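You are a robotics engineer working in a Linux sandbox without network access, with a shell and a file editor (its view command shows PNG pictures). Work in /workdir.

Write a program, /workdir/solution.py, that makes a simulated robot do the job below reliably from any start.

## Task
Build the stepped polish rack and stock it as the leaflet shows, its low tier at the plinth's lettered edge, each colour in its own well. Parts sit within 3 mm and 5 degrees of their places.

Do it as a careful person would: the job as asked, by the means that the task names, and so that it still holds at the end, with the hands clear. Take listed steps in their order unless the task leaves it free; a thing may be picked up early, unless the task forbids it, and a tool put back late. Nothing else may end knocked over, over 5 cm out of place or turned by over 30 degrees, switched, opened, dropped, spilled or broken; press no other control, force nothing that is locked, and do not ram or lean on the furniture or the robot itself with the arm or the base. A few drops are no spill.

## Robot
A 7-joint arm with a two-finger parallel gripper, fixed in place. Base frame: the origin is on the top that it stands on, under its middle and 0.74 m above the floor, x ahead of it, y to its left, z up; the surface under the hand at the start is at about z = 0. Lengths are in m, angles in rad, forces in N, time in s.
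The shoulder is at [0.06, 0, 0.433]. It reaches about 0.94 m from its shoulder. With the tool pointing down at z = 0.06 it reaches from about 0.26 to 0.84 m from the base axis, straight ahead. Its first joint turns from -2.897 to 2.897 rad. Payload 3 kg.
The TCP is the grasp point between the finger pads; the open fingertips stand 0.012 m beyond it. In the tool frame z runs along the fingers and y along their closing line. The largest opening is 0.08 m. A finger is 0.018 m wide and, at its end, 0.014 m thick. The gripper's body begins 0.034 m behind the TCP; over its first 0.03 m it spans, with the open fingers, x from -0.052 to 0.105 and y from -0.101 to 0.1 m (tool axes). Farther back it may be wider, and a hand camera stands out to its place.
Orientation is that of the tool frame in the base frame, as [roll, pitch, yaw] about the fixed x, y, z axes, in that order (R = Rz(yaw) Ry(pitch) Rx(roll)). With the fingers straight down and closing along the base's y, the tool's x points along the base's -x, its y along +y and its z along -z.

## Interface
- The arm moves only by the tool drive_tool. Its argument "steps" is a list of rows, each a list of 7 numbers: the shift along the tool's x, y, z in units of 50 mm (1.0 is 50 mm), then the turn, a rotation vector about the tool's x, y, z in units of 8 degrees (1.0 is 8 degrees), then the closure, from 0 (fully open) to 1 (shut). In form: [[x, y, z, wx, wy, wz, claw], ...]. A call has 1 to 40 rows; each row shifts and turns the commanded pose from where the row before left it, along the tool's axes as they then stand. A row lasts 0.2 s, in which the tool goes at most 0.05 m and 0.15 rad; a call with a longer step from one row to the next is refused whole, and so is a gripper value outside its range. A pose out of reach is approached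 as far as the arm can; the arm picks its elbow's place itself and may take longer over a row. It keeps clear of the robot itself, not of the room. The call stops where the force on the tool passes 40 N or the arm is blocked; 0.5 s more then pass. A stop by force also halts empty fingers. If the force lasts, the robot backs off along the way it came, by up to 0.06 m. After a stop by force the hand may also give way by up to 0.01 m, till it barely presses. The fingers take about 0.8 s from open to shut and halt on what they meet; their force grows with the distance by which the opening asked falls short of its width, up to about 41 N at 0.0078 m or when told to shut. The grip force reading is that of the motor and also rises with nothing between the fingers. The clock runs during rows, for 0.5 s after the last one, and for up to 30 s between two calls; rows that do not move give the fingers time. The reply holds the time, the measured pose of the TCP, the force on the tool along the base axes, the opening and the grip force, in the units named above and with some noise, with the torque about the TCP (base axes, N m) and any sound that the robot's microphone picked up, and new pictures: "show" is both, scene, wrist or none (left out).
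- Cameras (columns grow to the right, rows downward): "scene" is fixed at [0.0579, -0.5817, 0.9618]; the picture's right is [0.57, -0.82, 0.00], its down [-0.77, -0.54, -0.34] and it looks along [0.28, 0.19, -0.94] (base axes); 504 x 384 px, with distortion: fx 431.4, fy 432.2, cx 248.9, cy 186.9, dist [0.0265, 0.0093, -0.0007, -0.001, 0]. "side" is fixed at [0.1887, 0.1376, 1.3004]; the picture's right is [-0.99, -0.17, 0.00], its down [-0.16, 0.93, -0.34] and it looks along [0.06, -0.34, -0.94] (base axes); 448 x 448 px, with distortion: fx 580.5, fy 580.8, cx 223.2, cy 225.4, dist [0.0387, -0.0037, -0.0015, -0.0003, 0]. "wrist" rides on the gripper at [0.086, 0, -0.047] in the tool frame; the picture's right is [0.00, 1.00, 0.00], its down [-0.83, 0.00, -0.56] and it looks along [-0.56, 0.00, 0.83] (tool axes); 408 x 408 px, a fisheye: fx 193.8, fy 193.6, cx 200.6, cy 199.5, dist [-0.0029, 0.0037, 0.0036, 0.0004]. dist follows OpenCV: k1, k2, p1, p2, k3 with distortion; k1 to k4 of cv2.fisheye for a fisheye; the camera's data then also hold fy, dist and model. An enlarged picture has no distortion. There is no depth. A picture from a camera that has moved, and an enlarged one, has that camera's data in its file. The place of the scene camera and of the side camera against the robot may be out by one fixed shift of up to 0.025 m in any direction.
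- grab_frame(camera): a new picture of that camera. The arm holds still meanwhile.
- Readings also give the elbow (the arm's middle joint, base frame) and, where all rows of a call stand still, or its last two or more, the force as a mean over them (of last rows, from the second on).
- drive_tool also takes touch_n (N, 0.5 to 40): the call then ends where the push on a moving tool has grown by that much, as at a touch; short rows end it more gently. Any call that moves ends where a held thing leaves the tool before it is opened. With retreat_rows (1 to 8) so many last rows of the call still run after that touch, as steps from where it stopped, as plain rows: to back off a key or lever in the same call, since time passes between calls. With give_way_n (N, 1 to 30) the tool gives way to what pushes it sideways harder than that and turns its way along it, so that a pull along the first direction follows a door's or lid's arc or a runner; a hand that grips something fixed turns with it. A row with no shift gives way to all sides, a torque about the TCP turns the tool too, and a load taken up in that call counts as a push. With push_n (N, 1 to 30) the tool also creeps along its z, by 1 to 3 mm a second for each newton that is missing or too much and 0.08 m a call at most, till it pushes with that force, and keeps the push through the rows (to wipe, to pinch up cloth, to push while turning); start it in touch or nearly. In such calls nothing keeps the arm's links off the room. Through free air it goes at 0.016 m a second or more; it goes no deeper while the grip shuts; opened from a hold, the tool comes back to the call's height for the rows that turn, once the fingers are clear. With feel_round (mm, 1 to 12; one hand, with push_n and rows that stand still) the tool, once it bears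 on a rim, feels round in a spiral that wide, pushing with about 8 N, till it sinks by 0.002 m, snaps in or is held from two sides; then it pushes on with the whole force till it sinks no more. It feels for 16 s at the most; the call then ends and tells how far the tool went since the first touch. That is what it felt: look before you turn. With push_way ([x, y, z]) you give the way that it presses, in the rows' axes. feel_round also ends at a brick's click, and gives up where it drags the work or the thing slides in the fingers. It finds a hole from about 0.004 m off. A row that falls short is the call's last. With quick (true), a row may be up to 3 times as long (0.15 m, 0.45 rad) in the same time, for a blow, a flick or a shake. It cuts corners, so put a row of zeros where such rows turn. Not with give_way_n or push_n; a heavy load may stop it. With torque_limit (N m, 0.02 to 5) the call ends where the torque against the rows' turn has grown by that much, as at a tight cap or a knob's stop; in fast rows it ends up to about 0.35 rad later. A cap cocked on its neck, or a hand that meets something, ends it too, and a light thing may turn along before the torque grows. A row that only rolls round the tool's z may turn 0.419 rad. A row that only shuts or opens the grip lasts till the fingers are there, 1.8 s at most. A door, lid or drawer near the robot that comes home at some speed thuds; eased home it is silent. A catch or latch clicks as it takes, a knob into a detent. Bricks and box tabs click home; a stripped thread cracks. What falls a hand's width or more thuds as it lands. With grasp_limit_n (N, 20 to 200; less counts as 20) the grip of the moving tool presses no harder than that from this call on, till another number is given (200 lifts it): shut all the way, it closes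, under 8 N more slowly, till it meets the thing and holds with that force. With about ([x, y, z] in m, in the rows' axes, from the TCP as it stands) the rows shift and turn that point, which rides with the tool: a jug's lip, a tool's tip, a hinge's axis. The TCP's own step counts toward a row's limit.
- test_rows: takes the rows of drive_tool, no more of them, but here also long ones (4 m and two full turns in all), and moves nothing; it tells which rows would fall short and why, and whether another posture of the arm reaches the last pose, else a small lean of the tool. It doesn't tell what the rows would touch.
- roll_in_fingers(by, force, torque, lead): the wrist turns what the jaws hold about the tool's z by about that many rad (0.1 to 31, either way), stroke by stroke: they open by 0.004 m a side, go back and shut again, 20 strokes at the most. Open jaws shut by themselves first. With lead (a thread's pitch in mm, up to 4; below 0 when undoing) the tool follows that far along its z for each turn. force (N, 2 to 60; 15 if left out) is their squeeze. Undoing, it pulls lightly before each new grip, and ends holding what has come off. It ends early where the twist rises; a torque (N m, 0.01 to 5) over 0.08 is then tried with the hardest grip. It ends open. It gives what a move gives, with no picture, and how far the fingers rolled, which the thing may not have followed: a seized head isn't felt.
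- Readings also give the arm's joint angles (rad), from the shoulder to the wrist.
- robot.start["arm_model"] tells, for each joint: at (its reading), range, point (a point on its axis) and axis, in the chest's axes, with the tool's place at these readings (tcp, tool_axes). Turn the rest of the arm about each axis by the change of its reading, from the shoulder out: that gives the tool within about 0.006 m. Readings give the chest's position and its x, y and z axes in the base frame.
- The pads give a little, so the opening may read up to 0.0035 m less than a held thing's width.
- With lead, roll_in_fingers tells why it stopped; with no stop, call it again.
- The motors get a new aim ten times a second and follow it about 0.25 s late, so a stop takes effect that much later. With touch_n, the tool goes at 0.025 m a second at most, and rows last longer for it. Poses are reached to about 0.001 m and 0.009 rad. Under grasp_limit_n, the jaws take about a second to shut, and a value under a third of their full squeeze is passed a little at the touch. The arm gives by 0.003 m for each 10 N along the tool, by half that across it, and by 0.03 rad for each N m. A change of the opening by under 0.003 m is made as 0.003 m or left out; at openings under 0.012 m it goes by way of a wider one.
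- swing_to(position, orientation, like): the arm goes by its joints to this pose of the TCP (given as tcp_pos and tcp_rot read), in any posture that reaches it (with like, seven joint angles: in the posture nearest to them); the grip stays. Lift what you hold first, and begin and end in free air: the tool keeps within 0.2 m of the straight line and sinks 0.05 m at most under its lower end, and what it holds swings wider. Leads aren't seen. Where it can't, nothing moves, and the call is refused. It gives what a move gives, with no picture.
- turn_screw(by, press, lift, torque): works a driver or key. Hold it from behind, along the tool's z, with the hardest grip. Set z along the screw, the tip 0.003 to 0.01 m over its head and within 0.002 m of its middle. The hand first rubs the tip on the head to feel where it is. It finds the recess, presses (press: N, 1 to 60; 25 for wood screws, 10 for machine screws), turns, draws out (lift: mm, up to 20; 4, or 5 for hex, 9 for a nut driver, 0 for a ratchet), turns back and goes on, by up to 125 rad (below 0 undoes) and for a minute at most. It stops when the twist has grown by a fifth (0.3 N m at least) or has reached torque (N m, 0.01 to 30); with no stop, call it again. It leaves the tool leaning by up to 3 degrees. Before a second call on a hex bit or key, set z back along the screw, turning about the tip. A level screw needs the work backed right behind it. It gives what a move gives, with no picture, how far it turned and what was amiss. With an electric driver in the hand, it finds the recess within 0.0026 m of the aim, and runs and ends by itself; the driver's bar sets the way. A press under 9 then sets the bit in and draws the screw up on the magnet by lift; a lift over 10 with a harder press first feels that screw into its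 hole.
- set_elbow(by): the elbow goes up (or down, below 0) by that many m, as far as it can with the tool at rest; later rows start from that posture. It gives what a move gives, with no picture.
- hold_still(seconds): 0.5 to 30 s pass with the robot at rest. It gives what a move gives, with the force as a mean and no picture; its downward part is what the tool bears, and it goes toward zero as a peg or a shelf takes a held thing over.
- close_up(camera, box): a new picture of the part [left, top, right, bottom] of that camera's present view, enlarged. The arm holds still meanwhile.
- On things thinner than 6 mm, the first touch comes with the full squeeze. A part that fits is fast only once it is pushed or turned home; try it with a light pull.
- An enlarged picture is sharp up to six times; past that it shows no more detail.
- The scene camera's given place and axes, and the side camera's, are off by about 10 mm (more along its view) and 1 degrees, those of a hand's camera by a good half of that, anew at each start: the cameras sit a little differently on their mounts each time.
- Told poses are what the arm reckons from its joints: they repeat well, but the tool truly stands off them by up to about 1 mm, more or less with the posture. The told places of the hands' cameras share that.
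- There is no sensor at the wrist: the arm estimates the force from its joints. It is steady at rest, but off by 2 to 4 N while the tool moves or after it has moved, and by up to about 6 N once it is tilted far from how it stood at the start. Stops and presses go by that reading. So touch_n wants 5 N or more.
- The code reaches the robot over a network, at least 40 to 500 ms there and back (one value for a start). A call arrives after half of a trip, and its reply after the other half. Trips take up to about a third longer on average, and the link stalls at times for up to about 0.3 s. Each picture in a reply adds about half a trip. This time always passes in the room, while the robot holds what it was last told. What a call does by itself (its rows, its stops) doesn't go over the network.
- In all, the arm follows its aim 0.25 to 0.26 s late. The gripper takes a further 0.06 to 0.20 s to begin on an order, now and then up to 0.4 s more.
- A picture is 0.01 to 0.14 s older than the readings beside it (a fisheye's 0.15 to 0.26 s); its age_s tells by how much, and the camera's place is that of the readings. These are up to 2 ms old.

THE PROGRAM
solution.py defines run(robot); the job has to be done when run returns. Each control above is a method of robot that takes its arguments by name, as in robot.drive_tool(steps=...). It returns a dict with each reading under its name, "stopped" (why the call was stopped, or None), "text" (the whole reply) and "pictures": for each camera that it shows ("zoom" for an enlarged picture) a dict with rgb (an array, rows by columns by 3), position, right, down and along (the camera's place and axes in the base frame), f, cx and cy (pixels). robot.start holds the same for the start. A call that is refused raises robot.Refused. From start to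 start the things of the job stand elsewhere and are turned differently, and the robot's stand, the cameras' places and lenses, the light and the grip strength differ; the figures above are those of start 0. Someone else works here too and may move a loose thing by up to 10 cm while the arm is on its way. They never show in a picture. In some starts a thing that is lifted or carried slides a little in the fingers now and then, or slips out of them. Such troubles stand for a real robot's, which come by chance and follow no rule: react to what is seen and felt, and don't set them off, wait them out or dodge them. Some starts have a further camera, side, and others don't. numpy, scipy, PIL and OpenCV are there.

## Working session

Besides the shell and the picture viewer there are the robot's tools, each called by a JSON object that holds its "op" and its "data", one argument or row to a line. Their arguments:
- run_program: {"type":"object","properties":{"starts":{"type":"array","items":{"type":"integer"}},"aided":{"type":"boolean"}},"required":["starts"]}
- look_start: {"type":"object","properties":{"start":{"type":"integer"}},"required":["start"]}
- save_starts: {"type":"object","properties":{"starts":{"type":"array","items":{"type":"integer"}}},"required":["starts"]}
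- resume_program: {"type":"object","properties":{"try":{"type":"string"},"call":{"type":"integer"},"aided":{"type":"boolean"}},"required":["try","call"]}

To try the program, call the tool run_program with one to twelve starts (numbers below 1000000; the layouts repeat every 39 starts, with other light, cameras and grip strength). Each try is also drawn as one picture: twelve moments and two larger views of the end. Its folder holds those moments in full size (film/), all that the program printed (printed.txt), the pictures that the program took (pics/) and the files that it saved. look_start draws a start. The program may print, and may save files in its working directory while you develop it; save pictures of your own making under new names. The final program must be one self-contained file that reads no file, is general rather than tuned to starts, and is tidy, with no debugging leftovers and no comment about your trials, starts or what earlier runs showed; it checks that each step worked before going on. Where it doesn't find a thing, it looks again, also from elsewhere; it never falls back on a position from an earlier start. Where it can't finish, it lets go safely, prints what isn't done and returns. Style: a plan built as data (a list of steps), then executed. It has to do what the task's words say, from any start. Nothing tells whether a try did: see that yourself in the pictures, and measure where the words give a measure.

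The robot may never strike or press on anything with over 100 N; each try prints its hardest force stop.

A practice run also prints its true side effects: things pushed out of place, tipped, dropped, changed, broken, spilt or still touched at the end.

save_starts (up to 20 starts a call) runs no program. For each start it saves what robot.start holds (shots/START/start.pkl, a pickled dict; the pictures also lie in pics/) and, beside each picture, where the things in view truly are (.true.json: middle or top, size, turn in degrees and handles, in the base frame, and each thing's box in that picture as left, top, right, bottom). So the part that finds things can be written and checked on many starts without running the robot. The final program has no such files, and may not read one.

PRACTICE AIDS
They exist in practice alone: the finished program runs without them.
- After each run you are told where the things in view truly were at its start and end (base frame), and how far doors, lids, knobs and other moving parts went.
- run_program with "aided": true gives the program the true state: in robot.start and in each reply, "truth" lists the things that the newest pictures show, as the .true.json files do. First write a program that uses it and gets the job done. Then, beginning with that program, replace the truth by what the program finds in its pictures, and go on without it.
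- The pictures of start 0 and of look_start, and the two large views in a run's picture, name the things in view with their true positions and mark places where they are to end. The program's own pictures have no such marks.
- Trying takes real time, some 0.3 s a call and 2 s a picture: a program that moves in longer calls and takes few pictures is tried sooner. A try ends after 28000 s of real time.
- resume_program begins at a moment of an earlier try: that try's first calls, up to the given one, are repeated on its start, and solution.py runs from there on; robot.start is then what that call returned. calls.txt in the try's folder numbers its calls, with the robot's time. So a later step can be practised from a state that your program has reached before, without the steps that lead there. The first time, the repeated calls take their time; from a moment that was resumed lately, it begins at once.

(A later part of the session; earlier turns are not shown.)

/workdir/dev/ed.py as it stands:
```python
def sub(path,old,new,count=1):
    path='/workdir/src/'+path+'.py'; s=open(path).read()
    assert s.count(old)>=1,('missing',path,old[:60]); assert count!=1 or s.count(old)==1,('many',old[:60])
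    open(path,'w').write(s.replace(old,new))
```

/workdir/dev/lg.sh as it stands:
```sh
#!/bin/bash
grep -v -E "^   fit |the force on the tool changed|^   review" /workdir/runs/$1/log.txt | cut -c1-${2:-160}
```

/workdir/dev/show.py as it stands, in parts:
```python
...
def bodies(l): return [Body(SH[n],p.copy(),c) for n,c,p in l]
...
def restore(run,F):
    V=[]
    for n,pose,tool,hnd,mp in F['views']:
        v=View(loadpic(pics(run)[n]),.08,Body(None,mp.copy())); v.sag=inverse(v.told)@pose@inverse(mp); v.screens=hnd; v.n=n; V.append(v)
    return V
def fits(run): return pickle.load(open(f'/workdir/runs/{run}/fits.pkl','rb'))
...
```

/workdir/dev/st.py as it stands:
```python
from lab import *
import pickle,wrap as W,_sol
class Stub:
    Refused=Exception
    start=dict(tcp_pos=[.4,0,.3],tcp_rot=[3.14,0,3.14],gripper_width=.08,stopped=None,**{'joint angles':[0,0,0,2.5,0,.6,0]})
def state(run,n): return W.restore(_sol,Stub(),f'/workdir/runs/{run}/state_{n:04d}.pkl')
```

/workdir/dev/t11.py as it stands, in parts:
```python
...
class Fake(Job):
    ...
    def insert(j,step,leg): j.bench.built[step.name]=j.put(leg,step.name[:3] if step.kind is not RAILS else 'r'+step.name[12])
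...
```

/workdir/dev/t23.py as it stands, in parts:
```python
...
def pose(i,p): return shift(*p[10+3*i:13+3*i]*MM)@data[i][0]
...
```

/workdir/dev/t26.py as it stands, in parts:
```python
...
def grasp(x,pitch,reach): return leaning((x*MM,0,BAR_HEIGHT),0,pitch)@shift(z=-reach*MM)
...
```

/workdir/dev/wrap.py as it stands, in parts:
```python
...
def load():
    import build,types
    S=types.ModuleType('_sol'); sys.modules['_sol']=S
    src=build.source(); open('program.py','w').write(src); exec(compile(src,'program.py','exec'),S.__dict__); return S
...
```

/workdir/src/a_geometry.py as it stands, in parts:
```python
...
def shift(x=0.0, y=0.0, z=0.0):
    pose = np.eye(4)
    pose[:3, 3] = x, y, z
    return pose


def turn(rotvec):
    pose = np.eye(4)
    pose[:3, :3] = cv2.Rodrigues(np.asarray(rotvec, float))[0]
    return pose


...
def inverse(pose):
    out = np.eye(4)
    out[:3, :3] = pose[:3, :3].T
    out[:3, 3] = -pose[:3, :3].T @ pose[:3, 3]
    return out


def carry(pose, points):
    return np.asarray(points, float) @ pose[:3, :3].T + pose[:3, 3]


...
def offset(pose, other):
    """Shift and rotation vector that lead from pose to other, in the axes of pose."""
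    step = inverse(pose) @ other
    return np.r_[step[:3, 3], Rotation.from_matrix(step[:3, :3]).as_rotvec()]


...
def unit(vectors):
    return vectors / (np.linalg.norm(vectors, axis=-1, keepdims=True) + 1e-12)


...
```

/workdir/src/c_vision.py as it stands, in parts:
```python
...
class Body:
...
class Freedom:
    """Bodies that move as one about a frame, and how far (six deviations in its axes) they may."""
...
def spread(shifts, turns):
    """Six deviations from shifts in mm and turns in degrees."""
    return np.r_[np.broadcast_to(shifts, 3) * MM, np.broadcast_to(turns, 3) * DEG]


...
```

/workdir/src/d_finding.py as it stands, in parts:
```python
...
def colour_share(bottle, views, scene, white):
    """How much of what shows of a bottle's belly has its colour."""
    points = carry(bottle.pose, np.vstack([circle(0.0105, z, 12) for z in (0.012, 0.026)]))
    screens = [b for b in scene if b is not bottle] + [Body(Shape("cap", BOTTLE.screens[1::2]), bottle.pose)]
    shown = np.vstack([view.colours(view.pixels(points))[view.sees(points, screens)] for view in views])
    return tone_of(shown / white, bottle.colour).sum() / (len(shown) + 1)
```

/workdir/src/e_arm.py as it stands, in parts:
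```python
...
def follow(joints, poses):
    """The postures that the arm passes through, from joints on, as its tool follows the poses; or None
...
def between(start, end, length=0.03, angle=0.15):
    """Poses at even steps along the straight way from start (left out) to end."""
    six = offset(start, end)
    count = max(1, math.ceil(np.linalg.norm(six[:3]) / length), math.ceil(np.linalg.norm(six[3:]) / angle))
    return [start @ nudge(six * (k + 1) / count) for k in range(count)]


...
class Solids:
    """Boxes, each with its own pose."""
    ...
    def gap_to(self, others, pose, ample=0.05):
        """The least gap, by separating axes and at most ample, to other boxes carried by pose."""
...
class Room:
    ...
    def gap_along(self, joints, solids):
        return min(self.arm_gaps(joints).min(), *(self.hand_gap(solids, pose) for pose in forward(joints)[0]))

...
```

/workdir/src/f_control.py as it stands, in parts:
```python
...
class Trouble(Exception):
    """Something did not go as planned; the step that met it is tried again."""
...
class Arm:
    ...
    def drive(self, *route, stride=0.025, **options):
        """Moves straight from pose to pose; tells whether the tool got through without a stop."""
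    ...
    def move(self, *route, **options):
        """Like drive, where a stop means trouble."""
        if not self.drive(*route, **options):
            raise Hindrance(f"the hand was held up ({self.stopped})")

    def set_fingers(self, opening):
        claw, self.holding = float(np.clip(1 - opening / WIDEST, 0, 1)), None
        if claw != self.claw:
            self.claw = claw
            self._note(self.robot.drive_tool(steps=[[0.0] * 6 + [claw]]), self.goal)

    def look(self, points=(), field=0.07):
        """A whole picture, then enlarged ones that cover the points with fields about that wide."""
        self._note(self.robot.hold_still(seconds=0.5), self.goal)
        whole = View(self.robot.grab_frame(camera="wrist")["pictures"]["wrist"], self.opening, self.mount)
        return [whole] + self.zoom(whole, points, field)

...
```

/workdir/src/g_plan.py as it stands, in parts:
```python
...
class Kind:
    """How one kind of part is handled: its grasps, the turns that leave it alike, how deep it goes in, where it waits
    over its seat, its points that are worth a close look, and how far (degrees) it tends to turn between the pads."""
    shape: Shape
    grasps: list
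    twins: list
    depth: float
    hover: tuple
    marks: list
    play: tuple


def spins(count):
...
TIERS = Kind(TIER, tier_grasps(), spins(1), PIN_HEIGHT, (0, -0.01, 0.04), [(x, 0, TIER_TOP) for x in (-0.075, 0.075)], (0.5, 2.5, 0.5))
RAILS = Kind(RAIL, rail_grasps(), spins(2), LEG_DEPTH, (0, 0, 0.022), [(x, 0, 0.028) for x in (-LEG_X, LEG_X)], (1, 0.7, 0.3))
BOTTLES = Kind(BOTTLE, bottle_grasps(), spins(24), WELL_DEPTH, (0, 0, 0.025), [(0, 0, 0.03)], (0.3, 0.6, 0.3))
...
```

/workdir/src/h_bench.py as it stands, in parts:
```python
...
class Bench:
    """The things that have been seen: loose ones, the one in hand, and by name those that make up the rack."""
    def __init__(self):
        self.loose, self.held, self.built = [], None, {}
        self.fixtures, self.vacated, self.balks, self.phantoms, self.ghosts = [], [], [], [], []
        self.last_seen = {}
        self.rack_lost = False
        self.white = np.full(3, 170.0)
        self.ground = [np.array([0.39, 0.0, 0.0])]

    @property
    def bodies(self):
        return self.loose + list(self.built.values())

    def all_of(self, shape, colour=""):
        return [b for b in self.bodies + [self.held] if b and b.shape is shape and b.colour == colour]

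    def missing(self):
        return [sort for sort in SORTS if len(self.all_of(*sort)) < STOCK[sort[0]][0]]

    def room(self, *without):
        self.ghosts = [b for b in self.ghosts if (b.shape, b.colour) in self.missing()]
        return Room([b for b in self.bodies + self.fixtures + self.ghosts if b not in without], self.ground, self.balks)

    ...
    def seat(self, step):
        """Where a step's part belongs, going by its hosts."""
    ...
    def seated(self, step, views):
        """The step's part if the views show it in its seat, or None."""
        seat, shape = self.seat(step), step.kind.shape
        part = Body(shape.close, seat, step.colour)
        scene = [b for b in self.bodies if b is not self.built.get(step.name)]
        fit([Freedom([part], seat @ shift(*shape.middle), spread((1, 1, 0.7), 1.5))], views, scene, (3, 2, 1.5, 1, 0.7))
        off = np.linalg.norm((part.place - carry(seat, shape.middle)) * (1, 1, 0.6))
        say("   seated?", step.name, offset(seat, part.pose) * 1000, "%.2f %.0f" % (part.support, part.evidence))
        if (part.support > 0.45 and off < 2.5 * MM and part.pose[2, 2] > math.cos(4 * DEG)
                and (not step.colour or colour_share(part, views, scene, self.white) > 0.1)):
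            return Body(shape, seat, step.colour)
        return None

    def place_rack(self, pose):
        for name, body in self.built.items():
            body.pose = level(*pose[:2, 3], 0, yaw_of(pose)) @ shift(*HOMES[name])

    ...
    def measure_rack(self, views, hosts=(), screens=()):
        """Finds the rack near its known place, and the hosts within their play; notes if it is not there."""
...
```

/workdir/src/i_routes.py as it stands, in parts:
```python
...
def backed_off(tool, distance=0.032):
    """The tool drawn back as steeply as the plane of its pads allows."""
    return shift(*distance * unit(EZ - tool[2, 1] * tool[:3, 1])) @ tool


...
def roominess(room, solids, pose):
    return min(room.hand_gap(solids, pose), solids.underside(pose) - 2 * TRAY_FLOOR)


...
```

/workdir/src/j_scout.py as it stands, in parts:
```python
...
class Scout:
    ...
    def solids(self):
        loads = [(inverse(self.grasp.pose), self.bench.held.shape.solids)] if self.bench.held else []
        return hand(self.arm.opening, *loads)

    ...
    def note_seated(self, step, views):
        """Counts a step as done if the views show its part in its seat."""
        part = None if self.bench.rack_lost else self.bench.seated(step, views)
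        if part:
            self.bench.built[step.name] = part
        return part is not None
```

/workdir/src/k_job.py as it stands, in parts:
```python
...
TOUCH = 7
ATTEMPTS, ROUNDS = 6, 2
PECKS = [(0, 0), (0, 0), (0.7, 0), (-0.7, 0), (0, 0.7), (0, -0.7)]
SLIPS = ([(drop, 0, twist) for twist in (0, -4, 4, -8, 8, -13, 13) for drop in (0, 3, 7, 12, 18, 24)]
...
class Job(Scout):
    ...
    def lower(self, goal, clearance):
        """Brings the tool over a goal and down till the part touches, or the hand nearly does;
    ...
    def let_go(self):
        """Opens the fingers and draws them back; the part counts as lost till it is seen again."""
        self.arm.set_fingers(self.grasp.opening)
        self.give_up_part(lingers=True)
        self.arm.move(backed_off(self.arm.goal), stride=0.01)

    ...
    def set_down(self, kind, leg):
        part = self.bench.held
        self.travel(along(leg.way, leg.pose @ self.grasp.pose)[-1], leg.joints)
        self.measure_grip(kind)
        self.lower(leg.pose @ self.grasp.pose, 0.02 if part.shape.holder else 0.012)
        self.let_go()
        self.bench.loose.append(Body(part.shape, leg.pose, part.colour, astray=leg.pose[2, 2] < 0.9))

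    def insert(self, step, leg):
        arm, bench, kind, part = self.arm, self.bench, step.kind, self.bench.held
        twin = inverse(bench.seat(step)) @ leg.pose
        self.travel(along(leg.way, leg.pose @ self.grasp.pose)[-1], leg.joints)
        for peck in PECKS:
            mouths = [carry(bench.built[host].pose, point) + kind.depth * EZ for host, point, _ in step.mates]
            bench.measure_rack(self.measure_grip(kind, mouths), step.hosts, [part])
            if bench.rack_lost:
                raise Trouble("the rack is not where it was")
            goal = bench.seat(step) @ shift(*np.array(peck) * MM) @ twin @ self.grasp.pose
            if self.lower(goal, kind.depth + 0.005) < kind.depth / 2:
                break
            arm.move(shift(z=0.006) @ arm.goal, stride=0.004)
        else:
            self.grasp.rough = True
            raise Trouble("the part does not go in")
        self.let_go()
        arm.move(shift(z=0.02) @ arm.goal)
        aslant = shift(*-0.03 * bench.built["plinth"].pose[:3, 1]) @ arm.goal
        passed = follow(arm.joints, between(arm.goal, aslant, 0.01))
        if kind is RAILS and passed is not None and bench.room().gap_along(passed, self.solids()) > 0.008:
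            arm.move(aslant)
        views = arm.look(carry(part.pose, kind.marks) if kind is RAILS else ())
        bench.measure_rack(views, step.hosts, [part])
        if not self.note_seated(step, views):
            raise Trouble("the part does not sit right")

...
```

```bash
cd /workdir/dev; cat > /tmp/e1.py <<'EOF'
import sys; sys.path.insert(0,'/workdir/dev')
from ed import sub
sub('f_control','''        self.goal = self.pose if goal is None or self.stopped else goal
        if self.holding is not None and (self.opening < self.holding / 3 or "left the tool" in (self.stopped or "")):
            self.holding = None
            raise Trouble("the part slipped out of the fingers")
        return not self.stopped
''','''        shortfall = np.max(np.array(gap(self.pose, goal)) / (1.5 * MM, 0.015)) if goal is not None else math.inf
        self.goal = self.pose if self.stopped or shortfall > 1 else goal
        if self.holding is not None and (self.opening < self.holding / 3 or "left the tool" in (self.stopped or "")):
            self.holding = None
            raise Trouble("the part slipped out of the fingers")
        if "blocked" in (self.stopped or "") or (goal is not None and not self.stopped and shortfall > 3):
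            raise Hindrance(f"the arm falls short ({self.stopped or 'out of reach'})")
        return not self.stopped
''')
sub('f_control','''class Hindrance(Trouble):''','''class Impasse(Trouble):
    """There is no way to go on with a step as things stand."""
    weight = 6


class Hindrance(Trouble):''')
sub('i_routes','''        if passed is None or room.gap_along(passed, solids) < near - MM:
''','''        if passed is None or passed[-1, 3] > max(FOLDED, joints[3]) or room.gap_along(passed, solids) < near - MM:
''')
sub('i_routes','''SLACK = 4.5 * MM
''','''SLACK = 4.5 * MM
FOLDED = 2.96
''')
sub('k_job','''        """Takes the hand back from where it met trouble, and notes a part that it has lost."""
        try:
            self.arm.drive(backed_off(self.arm.goal, 0.03), stride=0.01, touch_n=2 * TOUCH)
        except Trouble as trouble:
            print(trouble)
''','''        """Takes the hand back if it met trouble close to something, and notes a part that it has lost."""
        try:
            if roominess(self.bench.room(), self.solids(), self.arm.goal) < 0.012:
                self.arm.drive(backed_off(self.arm.goal, 0.03), stride=0.01, touch_n=2 * TOUCH)
        except Trouble as trouble:
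            print(trouble)
''')
sub('k_job','''raise Trouble("there is no place for the part")''','''raise Impasse("there is no place for the part")''')
sub('k_job','''raise Trouble("there is no way to take the part")''','''raise Impasse("there is no way to take the part")''')
EOF
python3 /tmp/e1.py; dev=1; cd /workdir; dev/lg.sh 020_start9 200 | grep -n -A14 "STEP rail" | head -120
```

```text
54:STEP rail of the low tier #172 t=291
55-  take #172 t=291 rail  [ 379.61 -464.62   26.38] w 5 tool z [ 0.   -0.09 -1.  ] at [ 0.    0.65 41.97] cost 0.3 1.0 [-0.89  0.64 -0.07  2.08 -0.06  0.47 -2.45]
56-   confirm [ 1.88 -1.29 -0.18] 0.64 
57-   took w 4.4 F 21.8
58-   grip slid [ 0.77  0.05 -1.49 36.3   2.17 -1.9 ] w 4.2 sup 0.90
59-   rack share 0.82
60-   lowered: short -1.2 [-0.6, 0.3, 3.1]
61-   rack share 0.78
62-   seated? rail of the low tier [-0.2   0.07 -0.12 -6.88  7.82  1.64] 0.77 53
63:STEP rail of the middle tier #202 t=323
64-  take #202 t=323 rail  [ 414.36 -464.36   26.47] w 5 tool z [ 0. -0. -1.] at [ 0.  0. 42.] cost 0.5 0.3 [-0.91  0.67 -0.01  2.04  0.02  0.43 -2.49]
65-   confirm [ 1.82 -1.98 -0.2 ] 0.70 
66-   #214 drive_tool t=339 F=[-0.7, 0.1, 0.5] w=0.0 stopped in row 4: the held thing left the tool; the commanded pose is now the me at [0.4164, -0.4661, 0.07] []
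67-PRINT rail of the middle tier: the part slipped out of the fingers
68:STEP rail of the middle tier #215 t=340
69:STEP rail of the middle tier #224 t=358
70-  take #224 t=358 rail  [ 414.79 -465.45   26.02] w 5 tool z [ 0. -0. -1.] at [ 0.  0. 42.] cost 0.4 0.3 [-0.93  0.67  0.01  2.04 -0.01  0.43 -2.48]
71-   confirm [-0.23 -0.6  -0.16] 0.67 
72-   took w 4.2 F 21.6
73-   grip slid [ -0.03  -0.05  -1.84 -28.66   6.96  -0.98] w 4.2 sup 0.85
74-   rack share 0.72
75-   lowered: short -1.6 [-0.1, 1.0, 3.1]
76-   rack share 0.66
77-   seated? rail of the middle tier [-0.01 -0.22 -0.08  4.94 -0.71  1.17] 0.57 17
78:STEP rail of the top tier #253 t=389
79-  take #253 t=389 rail  [ 451.16 -464.64   26.41] w 5 tool z [ 0.   -0.09 -1.  ] at [ 0.    0.35 38.48] cost 0.8 0.3 [-0.89  0.71  0.02  1.99  0.14  0.4   0.54]
80-   confirm [0.3  1.17 0.09] 0.72 
81-   took w 4.4 F 22.0
82-   grip slid [ 2.05  0.05 -1.66 33.23  1.92 -3.43] w 4.2 sup 0.89
83-   rack share 0.73
84-   lowered: short -1.3 [-0.2, -0.9, 2.4]
85-   rack share 0.79
86-   seated? rail of the top tier [ 0.27 -0.08 -0.05  3.15 -2.63 28.62] 0.26 16
87-PRINT rail of the top tier: the part does not sit right
88:STEP rail of the top tier #283 t=422
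89-   rack share 0.73
90-   seated? rail of the top tier [-0.01 -0.22 -0.13  2.41 15.91 27.61] 0.43 88
91-   guesses [(array([ 347., -233.,  128.]), np.float64(0.63), 479), (array([ 347., -230.,  130.]), np.float64(0.56), 549), (array([ 347., -230.,  130.]), np.float64(0.56), 549), (array([ 347., -245.,  
92-   examined [ 347.44 -233.63  127.1 ] [-0.01  0.32  0.95] 0.67 572
93:STEP rail of the top tier #300 t=481
94-  take #300 t=481 rail  [ 347.44 -233.63  127.1 ] w 5 tool z [ 0. -0. -1.] at [ 0.  0. 42.] cost 0.5 0.1 [-0.7   0.08 -0.04  2.61  0.25  0.75 -1.22]
95-   confirm [ 3.94  0.55 -1.4 ] 0.36 
96-PRINT rail of the top tier: the part is not where it was
97:STEP rail of the top tier #306 t=488
98-   rack share 0.73
99-   seated? rail of the top tier [-0.13  0.47 -0.01 -4.27 23.21 13.84] 0.44 88
100-   guesses [(array([ 347., -233.,  129.]), np.float64(0.65), 481), (array([ 351., -229.,  130.]), np.float64(0.52), 528), (array([ 351., -229.,  130.]), np.float64(0.51), 528), (array([ 352., -174.,  
101-   examined [ 347.7  -233.69  126.91] [-0.    0.33  0.94] 0.67 564
102:STEP rail of the top tier #323 t=547
103-  take #323 t=547 rail  [ 347.7  -233.69  126.91] w 5 tool z [ 0. -0. -1.] at [ 0.  0. 42.] cost 0.7 0.1 [-0.64  0.09 -0.1   2.6   0.26  0.76 -1.23]
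104-   confirm [ 0.   -0.25 -0.67] 0.34 
105-PRINT rail of the top tier: the part is not where it was
106:STEP rail of the top tier #329 t=554
107-   rack share 0.74
108-   seated? rail of the top tier [-0.16  0.77  0.17 -9.22 20.22 16.65] 0.50 88
109-STEP red bottle #338 t=570
110-  take #338 t=570 bottle red [  59.64 -426.24   34.19] w 15 tool z [ 0. -0. -1.] at [ 0.  0. 57.] cost 0.2 0.5 [-1.58  0.41  0.01  2.59 -0.02  0.15 -2.35]
111-   confirm [ 0.56 -0.64 -0.01] 0.77 0.80
112-   took w 14.5 F 22.4
113-   grip slid [-1.17 -0.    0.42 -1.35  9.87  0.69] w 14.5 sup 0.93
114-   rack share 0.79
115-   lowered: short 0.9 [-0.9, -0.8, 1.4]
116-   rack share 0.84
117-   seated? red bottle [-1.56 -0.75 -0.22 -2.1  23.58  3.65] 0.66 108
118-STEP orange bottle #362 t=604
119-  take #362 t=604 bottle orange [ 319.65 -515.83   42.25] w 15 tool z [ 0. -0. -1.] at [ 0.  0. 57.] cost 0.2 1.0 [-1.07  0.62 -0.03  2.08  0.04  0.44  1.22]
120-   confirm [-0.31  0.61 -0.  ] 0.83 0.80
```

```bash
cd /workdir; rm -f view/a.png; LAST=3 python3 dev/show.py 020_start9 3 283:seated 253:seated
```

```text
Traceback (most recent call last):
  File "/workdir/dev/show.py", line 28, in <module>
    F=[f for f in fits(run) if f['views'][-1][0]==int(n) and f['who'].startswith(who)][-1]
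      ~~~~~~~~~~~~~~~~~~~~~~~~~~~~~~~~~~~~~~~~~~~~~~~~~~~~~~~~~~~~~~~~~~~~~~~~~~~~~~~~^^^^
IndexError: list index out of range
```

View /workdir/view/a.png

```text
The path /workdir/view/a.png does not exist. Please provide a valid path.
```

```bash
cd /workdir; grep -n "fit seated" runs/020_start9/log.txt | sed -n 6,14p | cut -c1-150; LAST=3 python3 dev/show.py 020_start9 3 282:seated 252:seated 2>&1 | tail -1
```

```text
244:   fit seated #202: rail [-0.1  0.2 -0.1 -6.9  7.8  1.6] 0.77 
333:   fit seated #253: rail [-0.  -0.3 -0.1  4.9 -0.7  1.2] 0.57 
365:   fit seated #282: rail [ 0.3 -0.1 -0.1  2.8 -2.8 28.6] 0.26 
371:   fit seated #292: rail [ 0.3 -0.3 -0.1  2.1 15.9 27.6] 0.43 
429:   fit seated #315: rail [ 0.3  0.6 -0.  -4.4 23.2 13.7] 0.44 
485:   fit seated #338: rail [ 0.2  0.9  0.2 -9.4 20.3 16.5] 0.50 
510:   fit seated #362: bottle [-0.8 -0.7 -0.2 -2.1 23.6  3.8] 0.66 
544:   fit seated #387: bottle [-0.1 -0.2 -0.1 -5.8 13.9  2.9] 0.69 
578:   fit seated #413: bottle [-0.3  0.2  0.2  8.8  0.3 -1.4] 0.67 
IndexError: list index out of range
```

```bash
cd /workdir; LAST=3 python3 dev/show.py 020_start9 3 282:seated 292:seated 2>&1 | tail -1
```

```text
(no output)
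```

View /workdir/view/a.png

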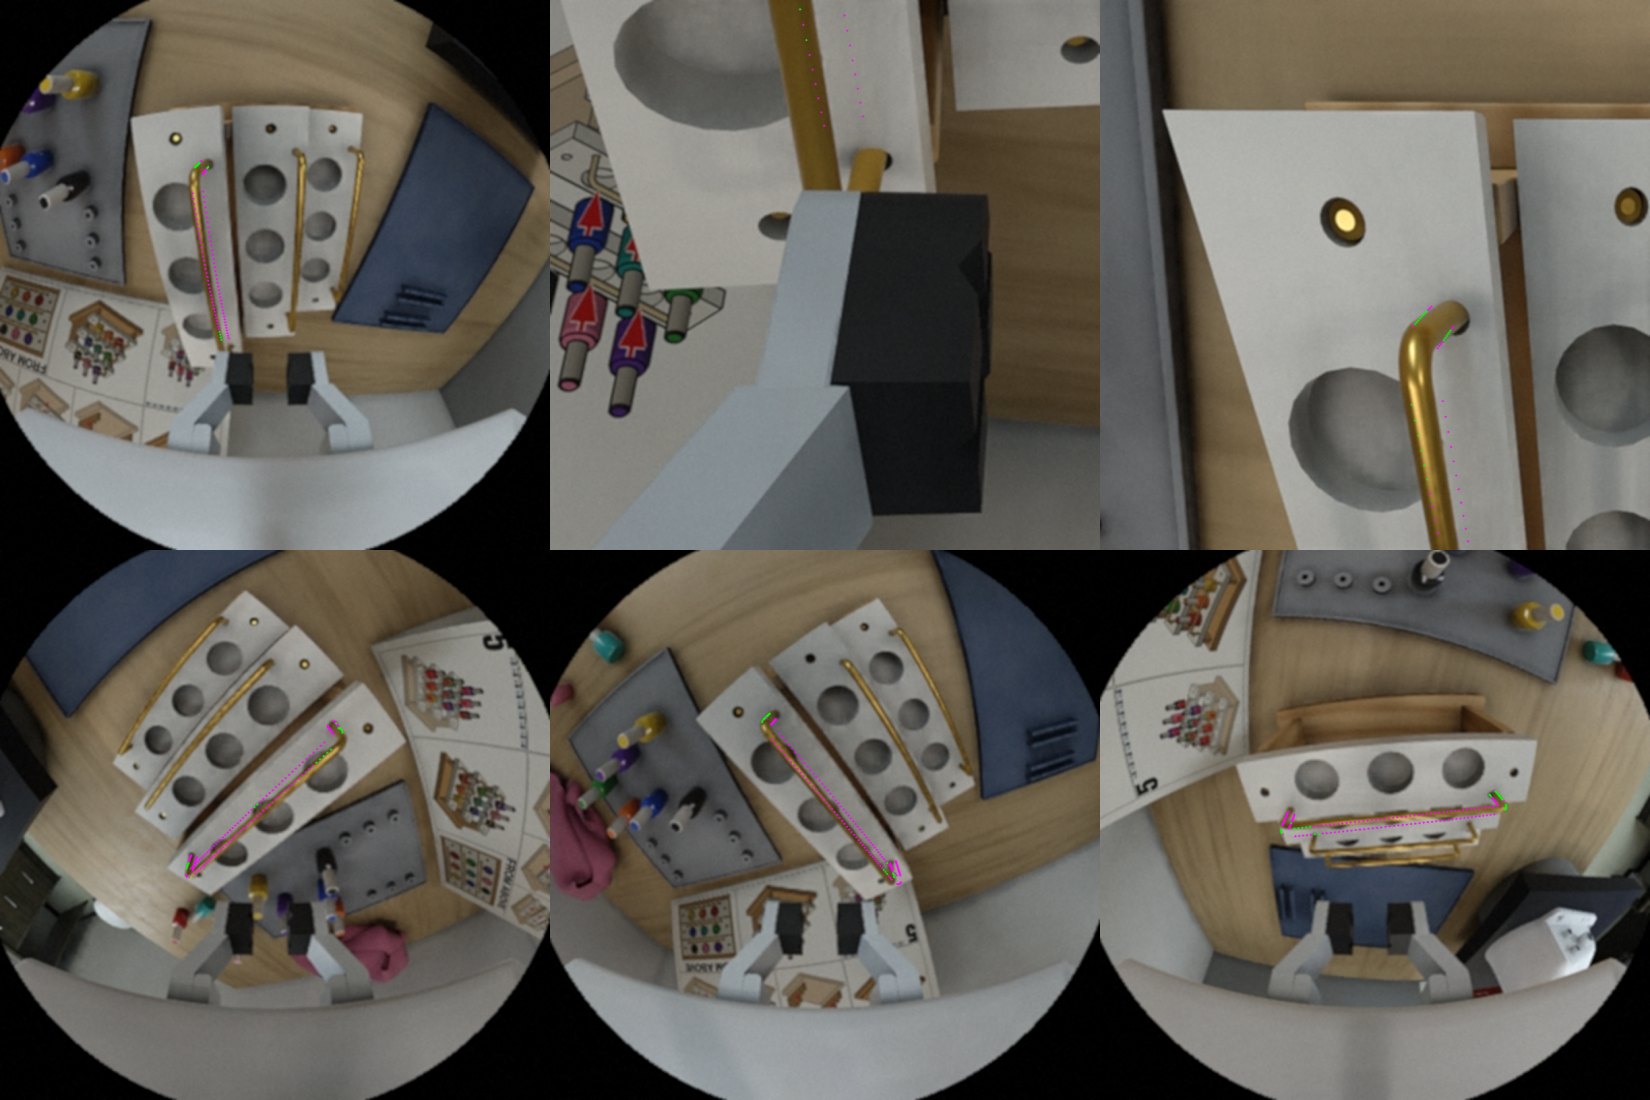

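```bash
cd /workdir/dev; cat > t39.py <<'EOF'
from show import *
for run in sys.argv[1:]:
  for F in fits(run):
    if F['who']=='seated' and F['before'][0][0]=='rail':
        V=restore(run,F); sc=[b for b in bodies(F['scene'])]; seat=F['before'][0][2]; out=[]
        for shape in (RAIL,RAIL.close):
          best=None
          for lean in (0,-5,5):
            b=Body(shape,seat@shift(z=.006)@turn(EX*lean*DEG)@shift(z=-.006))
            fit([Freedom([b],b.pose@shift(z=.006),spread((.7,.5,1),(4,1,.5)))],V,sc,(3,2,1.5,1,.7))
            if best is None or b.support>best.support: best=b
          o=offset(seat,best.pose); out.append('%s %s sup %.2f %3.0f'%(np.round(o[:3]*1000,1),np.round(o[3:]/DEG,1),best.support,best.evidence))
        print(run,V[-1].n,'z%.0f'%(seat[2,3]*1000),' | '.join(out))
EOF
OMP_NUM_THREADS=1 python3 t39.py 020_start9 020_start3 020_start21; grep -rl "tilt" ../runs/020_start9 | head
```

```text
020_start9 202 z45 [ 0.5  0.2 -0.7] [-0.2  0.2 -0. ] sup 0.85 260 | [-0.1 -0.  -0.4] [-0.6  0.2  0.1] sup 0.77  53
020_start9 253 z80 [-0.2  0.2 -0.8] [ 0.7 -0.1  0.1] sup 0.68 171 | [-0.1  0.1 -0.1] [ 0.8 -0.1  0. ] sup 0.59  17
020_start9 282 z115 [ 0.1 -0.4 -0.7] [-5.7  0.3  0.1] sup 0.71 163 | [ 0.2 -0.5 -0.1] [-5.6  0.2  0. ] sup 0.60  16
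020_start9 292 z114 [ 0.6 -0.8 -0.2] [-5.7 -0.2  0.1] sup 0.69 476 | [ 0.2 -0.6 -0.5] [-5.3  0.1  0. ] sup 0.60  88
020_start9 315 z115 [ 0.6 -0.8 -0.1] [-5.6 -0.1  0. ] sup 0.65 478 | [ 0.2 -0.6 -0.4] [-5.2  0.2  0.1] sup 0.52  88
020_start9 338 z114 [ 0.7 -0.7 -0.2] [-5.6 -0.2  0.1] sup 0.69 477 | [ 0.3 -0.6 -0.5] [-5.3  0.3  0.1] sup 0.64  88
020_start9 606 z45 [-0.5  0.2 -0.8] [-1.2 -0.2 -0. ] sup 0.79 420 | [-0.8 -0.4 -0.7] [-2.3 -0.2 -0. ] sup 0.57  85
020_start9 606 z80 [ 0.3 -0.6 -0.8] [-1.4 -0.2  0. ] sup 0.89 536 | [ 0.4 -0.5 -1.3] [-1.7 -0.5 -0.2] sup 0.90 107
020_start9 606 z115 [ 0.5 -0.6  0.4] [-5.7 -0.3 -0.2] sup 0.96 395 | [ 0.2 -0.4  0.2] [-5.3 -0.  -0.1] sup 0.89  60
020_start3 238 z45 [ 0.1 -0.  -0.6] [-0.8  0.2  0. ] sup 0.83 191 | [0.1 0.2 0.2] [-0.1  0.1 -0. ] sup 0.74  19
020_start3 268 z80 [ 0.   0.1 -0.8] [-0.6 -0.   0. ] sup 0.83 192 | [0.  0.2 0.1] [ 0.1 -0.   0. ] sup 0.73  19
020_start3 298 z115 [ 0.5  0.1 -0.6] [-0.8  0.1  0.1] sup 0.82 187 | [ 0.2 -0.  -0. ] [-0.6  0.1  0.1] sup 0.72  19
020_start3 529 z45 [ 0.2 -0.5 -1.6] [-1.8 -0.4 -0.1] sup 0.89 441 | [ 0.  -0.5 -1.1] [-1.4 -0.   0. ] sup 0.77  82
020_start3 529 z80 [-0.2 -0.6 -1.8] [-3.4 -0.1 -0.1] sup 0.98 531 | [-0.1 -0.6 -1.9] [-3.7 -0.1 -0.1] sup 0.96 107
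020_start3 529 z115 [ 0.3 -0.6 -0.9] [-3.3 -0.1  0. ] sup 0.99 386 | [ 0.4 -0.5 -1. ] [-3.5 -0.3  0. ] sup 0.92  75
020_start21 215 z45 [ 0.2  0.1 -0.4] [-0.4 -0.1  0. ] sup 0.90 165 | [ 0.2 -0.2 -0.2] [-0.8  0.1  0. ] sup 0.77  16
020_start21 245 z80 [-0.   0.1 -0.7] [-0.5 -0.2 -0.1] sup 0.91 160 | [-0. -0. -0.] [-0.4 -0.1 -0. ] sup 0.77  16
020_start21 276 z115 [-0.4  0.5 -0.6] [ 1.3  0.1 -0. ] sup 0.95 157 | [-0.2  0.2  0. ] [ 1.1 -0.1 -0. ] sup 0.79  16
020_start21 512 z44 [ 0.2 -0.7 -1.6] [-3.1 -0.5 -0.2] sup 0.94 465 | [ 0.1 -0.6 -1.4] [-2.7 -0.2 -0.1] sup 0.93  87
020_start21 512 z79 [-0.4 -0.7 -0.7] [-2.6 -0.5 -0.2] sup 0.99 537 | [-0.5 -0.6 -1.1] [-3.  -0.2 -0. ] sup 0.96 108
020_start21 512 z114 [ 0.3 -0.5 -0.1] [-0.7 -0.2 -0.1] sup 0.99 307 | [ 0.4  0.1 -0.6] [-0.2 -0.3  0.2] sup 0.94  78
```

```bash
cd /workdir/dev; cat > /tmp/e2.py <<'EOF'
import sys; sys.path.insert(0,'/workdir/dev')
from ed import sub
sub('h_bench','''        """The step's part if the views show it in its seat, or None."""
        seat, shape = self.seat(step), step.kind.shape
        part = Body(shape.close, seat, step.colour)
        scene = [b for b in self.bodies if b is not self.built.get(step.name)]
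        fit([Freedom([part], seat @ shift(*shape.middle), spread((1, 1, 0.7), 1.5))], views, scene, (3, 2, 1.5, 1, 0.7))
        off = np.linalg.norm((part.place - carry(seat, shape.middle)) * (1, 1, 0.6))
        say("   seated?", step.name, offset(seat, part.pose) * 1000, "%.2f %.0f" % (part.support, part.evidence))
        if (part.support > 0.45 and off < 2.5 * MM and part.pose[2, 2] > math.cos(4 * DEG)
                and (not step.colour or colour_share(part, views, scene, self.white) > 0.1)):
            return Body(shape, seat, step.colour)
        return None
''','''        """The step's part if the views show it in its seat, where it may lean within its play; or None."""
        seat, kind = self.seat(step), step.kind
        mouth = shift(z=kind.depth / 2)
        scene = [b for b in self.bodies if b is not self.built.get(step.name)]
        tried = [Body(kind.shape, seat @ mouth @ turn(EX * lean * DEG) @ inverse(mouth), step.colour) for lean in kind.wobble]
        for body in tried:
            fit([Freedom([body], body.pose @ mouth, spread((1, 0.8, 0.7), (2.5, 1.5, 1)))], views, scene, (3, 2, 1.5, 1, 0.7))
        part = max(tried, key=lambda body: body.support)
        off = np.linalg.norm(offset(seat @ mouth, part.pose @ mouth)[:3] * (1, 1, 0.6))
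        say("   seated?", step.name, offset(seat, part.pose) * 1000, "%.2f %.0f" % (part.support, part.evidence))
        there = part.support > 0.45 and off < 2.5 * MM and part.lean < (4 + max(kind.wobble)) * DEG
        return part if there and (not step.colour or colour_share(part, views, scene, self.white) > 0.1) else None
''')
sub('c_vision','''    @property
    def holders(self):''','''    @property
    def lean(self):
        return math.acos(np.clip(self.pose[2, 2], -1, 1))

    @property
    def holders(self):''')
sub('g_plan','''    over its seat, its points that are worth a close look, and how far (degrees) it tends to turn between the pads."""''',
'''    over its seat, its points that are worth a close look, how far (degrees) it tends to turn between the pads, and
    the leans at which it can stay in its seat."""''')
sub('g_plan','''    play: tuple
''','''    play: tuple
    wobble: tuple = (0,)
''')
sub('g_plan','''(1, 0.7, 0.3))''','''(1, 0.7, 0.3), (0, -5, 5))''')
sub('j_scout','''        """Counts a step as done if the views show its part in its seat."""
        part = None if self.bench.rack_lost else self.bench.seated(step, views)
        if part:
            self.bench.built[step.name] = part
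        return part is not None
''','''        """Counts a step as done if the views show its part in its seat; gives the part as they show it."""
        part = None if self.bench.rack_lost else self.bench.seated(step, views)
        if part:
            self.bench.built[step.name] = Body(part.shape, self.bench.seat(step), part.colour)
        return part
''')
sub('k_job','''        self.let_go()
        arm.move(shift(z=0.02) @ arm.goal)
        aslant = shift(*-0.03 * bench.built["plinth"].pose[:3, 1]) @ arm.goal
        passed = follow(arm.joints, between(arm.goal, aslant, 0.01))
        if kind is RAILS and passed is not None and bench.room().gap_along(passed, self.solids()) > 0.008:
            arm.move(aslant)
        views = arm.look(carry(part.pose, kind.marks) if kind is RAILS else ())
        bench.measure_rack(views, step.hosts, [part])
        if not self.note_seated(step, views):
            raise Trouble("the part does not sit right")
''','''        arm.move(shift(z=0.7 * MM) @ arm.goal)
        if kind is TIERS:
            self.draw_outward()
        release = arm.goal
        self.let_go()
        for _ in range(3):
            if self.check_seat(step, part).lean < 3.5 * DEG or kind is not RAILS:
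                break
            self.straighten(release)

    def check_seat(self, step, part):
        """Looks from just above whether the part that was let go is in its seat; gives it as it shows there."""
        arm, bench = self.arm, self.bench
        arm.move(shift(z=0.02) @ arm.goal)
        aslant = shift(*-0.03 * bench.built["plinth"].pose[:3, 1]) @ arm.goal
        passed = follow(arm.joints, between(arm.goal, aslant, 0.01))
        if step.kind is RAILS and passed is not None and bench.room().gap_along(passed, self.solids()) > 0.008:
            arm.move(aslant)
        views = arm.look(carry(part.pose, step.kind.marks) if step.kind is RAILS else ())
        bench.measure_rack(views, step.hosts, [part])
        seated = self.note_seated(step, views)
        if not seated:
            bench.built.pop(step.name, None)
            raise Trouble("the part does not sit right")
        return seated

    def straighten(self, release):
        """Pinches a part that leans in its seat upright, from the pose in which it was let go."""
        arm = self.arm
        arm.move(shift(z=0.02) @ backed_off(release), backed_off(release))
        if arm.drive(shift(z=MM) @ release, stride=0.004, touch_n=TOUCH):
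            arm.set_fingers(0)
            arm.set_fingers(self.grasp.opening)
        arm.move(backed_off(arm.goal), stride=0.01)

    def draw_outward(self):
        """Slides the rack a little away from the robot, by the tier in the hand, if it is too near to be stocked."""
        arm, bench = self.arm, self.bench
        plinth, start = bench.built["plinth"], arm.goal
        outward, back = (bench.held.place - SHOULDER) * (1, 1, 0), plinth.pose[:3, 1]
        way = shift(*back * min(NEAREST - np.linalg.norm(outward), bench.leeway))
        others = bench.room(*bench.built.values()).things
        if (way[:3, 3] @ unit(outward) > 0.008 and unit(outward) @ back > 0.7
                and others.gap_to(Solids([(np.eye(4), PLINTH.solids)]), way @ plinth.pose) > 0.005):
            arm.drive(way @ start, stride=0.004, touch_n=3 * TOUCH)
            moved = (arm.goal - start)[:3, 3]
            bench.leeway -= np.linalg.norm(moved)
            bench.place_rack(shift(*moved) @ plinth.pose)
''')
sub('k_job','''ATTEMPTS, ROUNDS = 6, 2
''','''ATTEMPTS, ROUNDS = 6, 4
NEAREST = 0.255
''')
sub('h_bench','''        self.rack_lost = False
        self.white''','''        self.rack_lost, self.leeway = False, 0.04
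        self.white''')
sub('k_job','''            if self.lower(goal, kind.depth + 0.005) < kind.depth / 2:
                break
''','''            if self.lower(goal, kind.depth + 0.005) < kind.depth / 2:
                break
''')
EOF
python3 /tmp/e2.py; cat > t39.py <<'EOF'
from show import *
import st
for run in sys.argv[1:]:
  for F in fits(run):
    if F['who']=='seated':
        V=restore(run,F); B=Bench(); sc=bodies(F['scene']); pl=[b for b in sc if b.shape is PLINTH][0]
        B.built={'plinth':pl}; B.white=st.state(run,int(sorted(glob.glob(f'/workdir/runs/{run}/state_*'))[2][-8:-4])).bench.white
        for b in sc:
            for stp in PLAN:
                if b.shape is stp.kind.shape and np.linalg.norm(carry(pl.pose,HOMES[stp.name])-b.pose[:3,3])<.004: B.built[stp.name]=b
        out=[]
        for stp in PLAN:
            if all(h in B.built for h in stp.hosts) and stp.name not in B.built:
                own=np.linalg.norm(B.seat(stp)[:3,3]-F['before'][0][2][:3,3])<.003
                msg=[]; _sol.say=lambda *a:msg.append(a[-1]); p=B.seated(stp,V)
                if own or p or float(msg[0][:4])>.3: out.append('%s%s %s %s'%('*'*int(own),stp.name,msg[0],'%.1f°'%(p.lean/DEG) if p else 'no'))
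        print(run[4:],V[-1].n,' | '.join(out))
EOF
OMP_NUM_THREADS=1 python3 t39.py 020_start9 020_start3 | cut -c1-220
```

```text
Traceback (most recent call last):
  File "/workdir/dev/t39.py", line 15, in <module>
    msg=[]; _sol.say=lambda *a:msg.append(a[-1]); p=B.seated(stp,V)
            ^^^^
NameError: name '_sol' is not defined
```

```bash
cd /workdir/dev; sed -i 's/^import st$/import st,_sol/' t39.py; OMP_NUM_THREADS=1 python3 t39.py 020_start9 020_start3 | cut -c1-220
```

```text
start9 54 *left side 0.79 192 0.1°
start9 88 *right side 0.82 192 0.4°
start9 116 *low tier 0.98 358 0.2°
start9 143 *middle tier 0.98 358 0.3° | rail of the low tier 0.52 115 2.1°
start9 172 *top tier 0.81 372 0.2°
start9 202 *rail of the low tier 0.85 263 0.4° | rail of the top tier 0.35 151 no | yellow bottle 0.41 77 no | purple bottle 0.41 20 no
start9 253 *rail of the middle tier 0.70 168 2.2° | pink bottle 0.40 108 no | black bottle 0.32 94 no
start9 282 *rail of the top tier 0.71 161 4.9° | red bottle 0.34 108 no | pink bottle 0.32 132 no
start9 292 *rail of the top tier 0.69 476 5.8°
start9 315 *rail of the top tier 0.65 478 5.7°
start9 338 *rail of the top tier 0.69 476 5.7°
start9 362 *red bottle 0.59 108 1.4°
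start9 387 *orange bottle 0.68 108 0.7° | green bottle 0.40 20 no | blue bottle 0.46 20 no
start9 413 *yellow bottle 0.61 108 0.8° | purple bottle 0.33 3 no
start9 438 *green bottle 0.67 108 0.7°
start9 468 teal bottle 0.35 84 no | *blue bottle 0.57 92 0.3°
start9 492 *purple bottle 0.57 108 0.5°
start9 516 *pink bottle 0.75 108 0.3°
start9 541 *black bottle 0.57 108 1.7°
start9 588 *teal bottle 0.67 54 no
start9 598 *teal bottle 0.59 322 0.4°
start9 606 *rail of the low tier 0.81 416 0.6°
start9 606 *rail of the middle tier 0.89 536 2.3°
start9 606 *rail of the top tier 0.97 392 4.9°
start9 606 *red bottle 0.63 320 0.6°
start9 606 *orange bottle 0.83 400 0.3°
start9 606 *yellow bottle 0.71 324 0.6°
start9 606 *green bottle 0.73 366 0.5°
start9 606 *teal bottle 0.73 427 0.6°
start9 606 *blue bottle 0.70 332 0.2°
start9 606 *purple bottle 0.73 196 1.4°
start9 606 *pink bottle 0.71 106 0.8°
start9 606 *black bottle 0.70 216 1.8°
start3 56 *left side 0.83 192 0.4°
start3 89 *right side 0.80 192 0.3°
start3 120 *low tier 0.99 358 0.0°
start3 151 *middle tier 0.91 358 0.0° | rail of the low tier 0.47 122 3.5°
start3 208 *top tier 0.93 358 0.2° | rail of the low tier 0.39 158 no | rail of the middle tier 0.37 138 no
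start3 238 *rail of the low tier 0.82 192 0.1° | yellow bottle 0.33 138 no | teal bottle 0.31 108 no | blue bottle 0.32 110 no
start3 268 *rail of the middle tier 0.82 192 0.4° | black bottle 0.38 108 no
start3 298 *rail of the top tier 0.82 187 0.3° | yellow bottle 0.31 110 no | black bottle 0.31 164 no
start3 323 *red bottle 0.63 108 0.6° | purple bottle 0.31 10 no
start3 348 *orange bottle 0.65 108 0.2° | green bottle 0.39 18 no | blue bottle 0.45 25 no
start3 373 *yellow bottle 0.66 108 0.8°
start3 398 *green bottle 0.70 108 0.4° | pink bottle 0.64 24 no
start3 422 *teal bottle 0.72 108 0.4°
start3 448 *blue bottle 0.73 108 0.3° | black bottle 0.33 100 no
start3 473 *purple bottle 0.76 108 0.6°
start3 496 *pink bottle 0.86 108 0.6°
start3 521 *black bottle 0.70 108 1.1°
start3 529 *rail of the low tier 0.86 450 1.8°
start3 529 *rail of the middle tier 0.98 542 2.7°
start3 529 *rail of the top tier 0.99 388 3.6°
start3 529 *red bottle 0.68 320 0.5°
start3 529 *orange bottle 0.82 379 0.4°
start3 529 *yellow bottle 0.77 322 0.4°
start3 529 *green bottle 0.78 324 0.9°
start3 529 *teal bottle 0.81 406 0.3°
start3 529 *blue bottle 0.79 333 0.4°
start3 529 *purple bottle 0.83 206 0.3°
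start3 529 *pink bottle 0.79 284 0.6°
start3 529 *black bottle 0.65 52 0.7°
```

```bash
cd /workdir; tail -qn1 runs/020*/log.txt; free -m; nproc; cat dev/util.py; python3 -c "
import json;print(json.dumps(json.load(open('shots/9/pics/000_scene.true.json')))[:1500])"
```

```text
real 2256 s, cpu 213, rss 671 MB, clock 1181, calls 650
real 1325 s, cpu 131, rss 629 MB, clock 758, calls 513
real 1737 s, cpu 272, rss 632 MB, clock 944, calls 671
real 1236 s, cpu 121, rss 637 MB, clock 702, calls 530
real 1188 s, cpu 494, rss 638 MB, clock 605, calls 245
real 1631 s, cpu 210, rss 626 MB, clock 918, calls 607
               total        used        free      shared  buff/cache   available
Mem:            3984         328        3515          13         367        3656
Swap:              0           0           0
2
import numpy as np, cv2, json, pickle, glob, os
np.set_printoptions(precision=4,suppress=True,linewidth=200)
def loadpic(path):
    d=json.load(open(path[:-4]+'.json'))
    d={k:(np.array(v,float) if isinstance(v,list) else v) for k,v in d.items()}
    d['rgb']=cv2.imread(path)[:,:,::-1].copy()
    return d
def start(s): return pickle.load(open(f'/workdir/shots/{s}/start.pkl','rb'))
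def truth(s):
    T={}
    for f in glob.glob(f'/workdir/shots/{s%39}/pics/*.true.json'):
        for t in json.load(open(f))['things']: T[(t['name'],tuple(t['centre']))]=t
    return [T[k] for k in sorted(T)]
def proj(p,X):
    X=np.atleast_2d(X).astype(float)
    R=np.array([p['right'],p['down'],p['along']]); c=(X-p['position'])@R.T
    fy=p.get('fy',p['f']); m=p.get('model')
    if m=='fisheye':
        r=np.hypot(c[:,0],c[:,1])+1e-12; t=np.arctan2(r,c[:,2]); k=p['dist']
        td=t*(1+k[0]*t**2+k[1]*t**4+k[2]*t**6+k[3]*t**8); x,y=c[:,0]/r*td,c[:,1]/r*td
    else:
        x,y=c[:,0]/c[:,2],c[:,1]/c[:,2]
        if m=='radial':
            k=p['dist']; r2=x*x+y*y; g=1+k[0]*r2+k[1]*r2**2+k[4]*r2**3
            x,y=x*g+2*k[2]*x*y+k[3]*(r2+2*x*x),y*g+k[2]*(r2+2*y*y)+2*k[3]*x*y
    return np.c_[p['f']*x+p['cx'],fy*y+p['cy']]
def ray(p,uv):
    uv=np.atleast_2d(uv).astype(float)
    fy=p.get('fy',p['f']); m=p.get('model')
    x=(uv[:,0]-p['cx'])/p['f']; y=(uv[:,1]-p['cy'])/fy
    if m=='fisheye':
        td=np.hypot(x,y)+1e-12; t=td.copy(); k=p['dist']
        for _ in range(8): t=td/(1+k[0]*t**2+k[1]*t**4+k[2]*t**6+k[3]*t**8)
        c=np.c_[x/td*np.sin(t),y/td*np.sin(t),np.cos(t)]
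    else:
        if m=='radial':
            q=cv2.undistortPoints(np.c_[x,y][:,None],np.eye(3),np.array(p['dist']))[:,0]; x,y=q[:,0],q[:,1]
        c=np.c_[x,y,np.ones_like(x)]; c/=np.linalg.norm(c,axis=1)[:,None]
    return c@np.array([p['right'],p['down'],p['along']])
def onz(p,uv,z):
    d=ray(p,uv); return p['position']+d*((z-p['position'][2])/d[:,2])[:,None]
def ortho(p,x0,x1,y0,y1,z,res):
    xs=np.arange(x1,x0,-res); ys=np.arange(y1,y0,-res)
    X,Y=np.meshgrid(xs,ys,indexing='ij')
    uv=proj(p,np.c_[X.ravel(),Y.ravel(),np.full(X.size,z)]).astype(np.float32)
    return cv2.remap(p['rgb'],uv[:,0].reshape(X.shape),uv[:,1].reshape(X.shape),cv2.INTER_CUBIC)
def grid(im,x0,x1,y0,y1,res,step):
    im=im.copy()
    for x in np.arange(np.ceil(x0/step)*step,x1,step):
        r=int(round((x1-x)/res)); cv2.line(im,(0,r),(im.shape[1],r),(255,255,0),1); cv2.putText(im,f'{x:.2f}',(0,r-2),0,0.4,(255,0,255))
    for y in np.arange(np.ceil(y0/step)*step,y1,step):
        c=int(round((y1-y)/res)); cv2.line(im,(c,0),(c,im.shape[0]),(255,255,0),1); cv2.putText(im,f'{y:.2f}',(c+2,10),0,0.4,(255,0,255))
    return im
def save(path,rgb): cv2.imwrite(path,rgb[:,:,::-1])
{"time_s": 0.0, "things": [{"name": "rack plinth", "centre": [0.339, -0.2, 0.01], "size": [0.212, 0.172, 0.019], "yaw": -164.0, "tilt": 0, "foot_top_z": [0.0, 0.019], "box": [175, 148, 269, 231]}, {"name": "stepped side", "centre": [0.402, 0.059, 0.066], "size": [0.01, 0.15, 0.116], "yaw": -180.0, "tilt": 0, "foot_top_z": [0.008, 0.124], "box": [189, 258, 199, 323]}, {"name": "stepped side", "centre": [0.452, 0.06, 0.066], "size": [0.01, 0.15, 0.116], "yaw": -180.0, "tilt": 0, "foot_top_z": [0.008, 0.124], "box": [168, 258, 180, 324]}, {"name": "rack tier", "centre": [0.2, 0.058, 0.016], "size": [0.2, 0.047, 0.015], "yaw":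 -90.0, "tilt": 0, "foot_top_z": [0.008, 0.023], "box": [266, 247, 289, 331]}, {"name": "guard rail", "centre": [0.382, -0.464, 0.026], "size": [0.145, 0.005, 0.037], "yaw": -90.0, "tilt": 0, "foot_top_z": [0.008, 0.045], "box": [204, 69, 207, 121]}, {"name": "gel polish", "centre": [0.062, -0.427, 0.034], "size": [0.028, 0.028, 0.068], "yaw": 80.0, "tilt": 0, "foot_top_z": [0.0, 0.068], "box": [315, 98, 327, 115]}, {"name": "gel polish", "centre": [0.32, -0.514, 0.042], "size": [0.028, 0.028, 0.068], "yaw": -2.0, "tilt": 0, "foot_top_z": [0.008, 0.076], "box": [223, 67, 233, 86]}, {"name": "gel polish", "centre": [0.242, -0.408, 0.042], "size": [0.028, 0.028, 0.068], "yaw": 152.0, "tilt": 0, "foot_top_z": [0.008, 0.076], "box": [251, 103, 262, 121]}, {"name": "rack tier", "centre": [0.272, 0.041, 0.016], "size": [0.2, 0.047, 0.015], "yaw": 91.0, "tilt": 0, 
```

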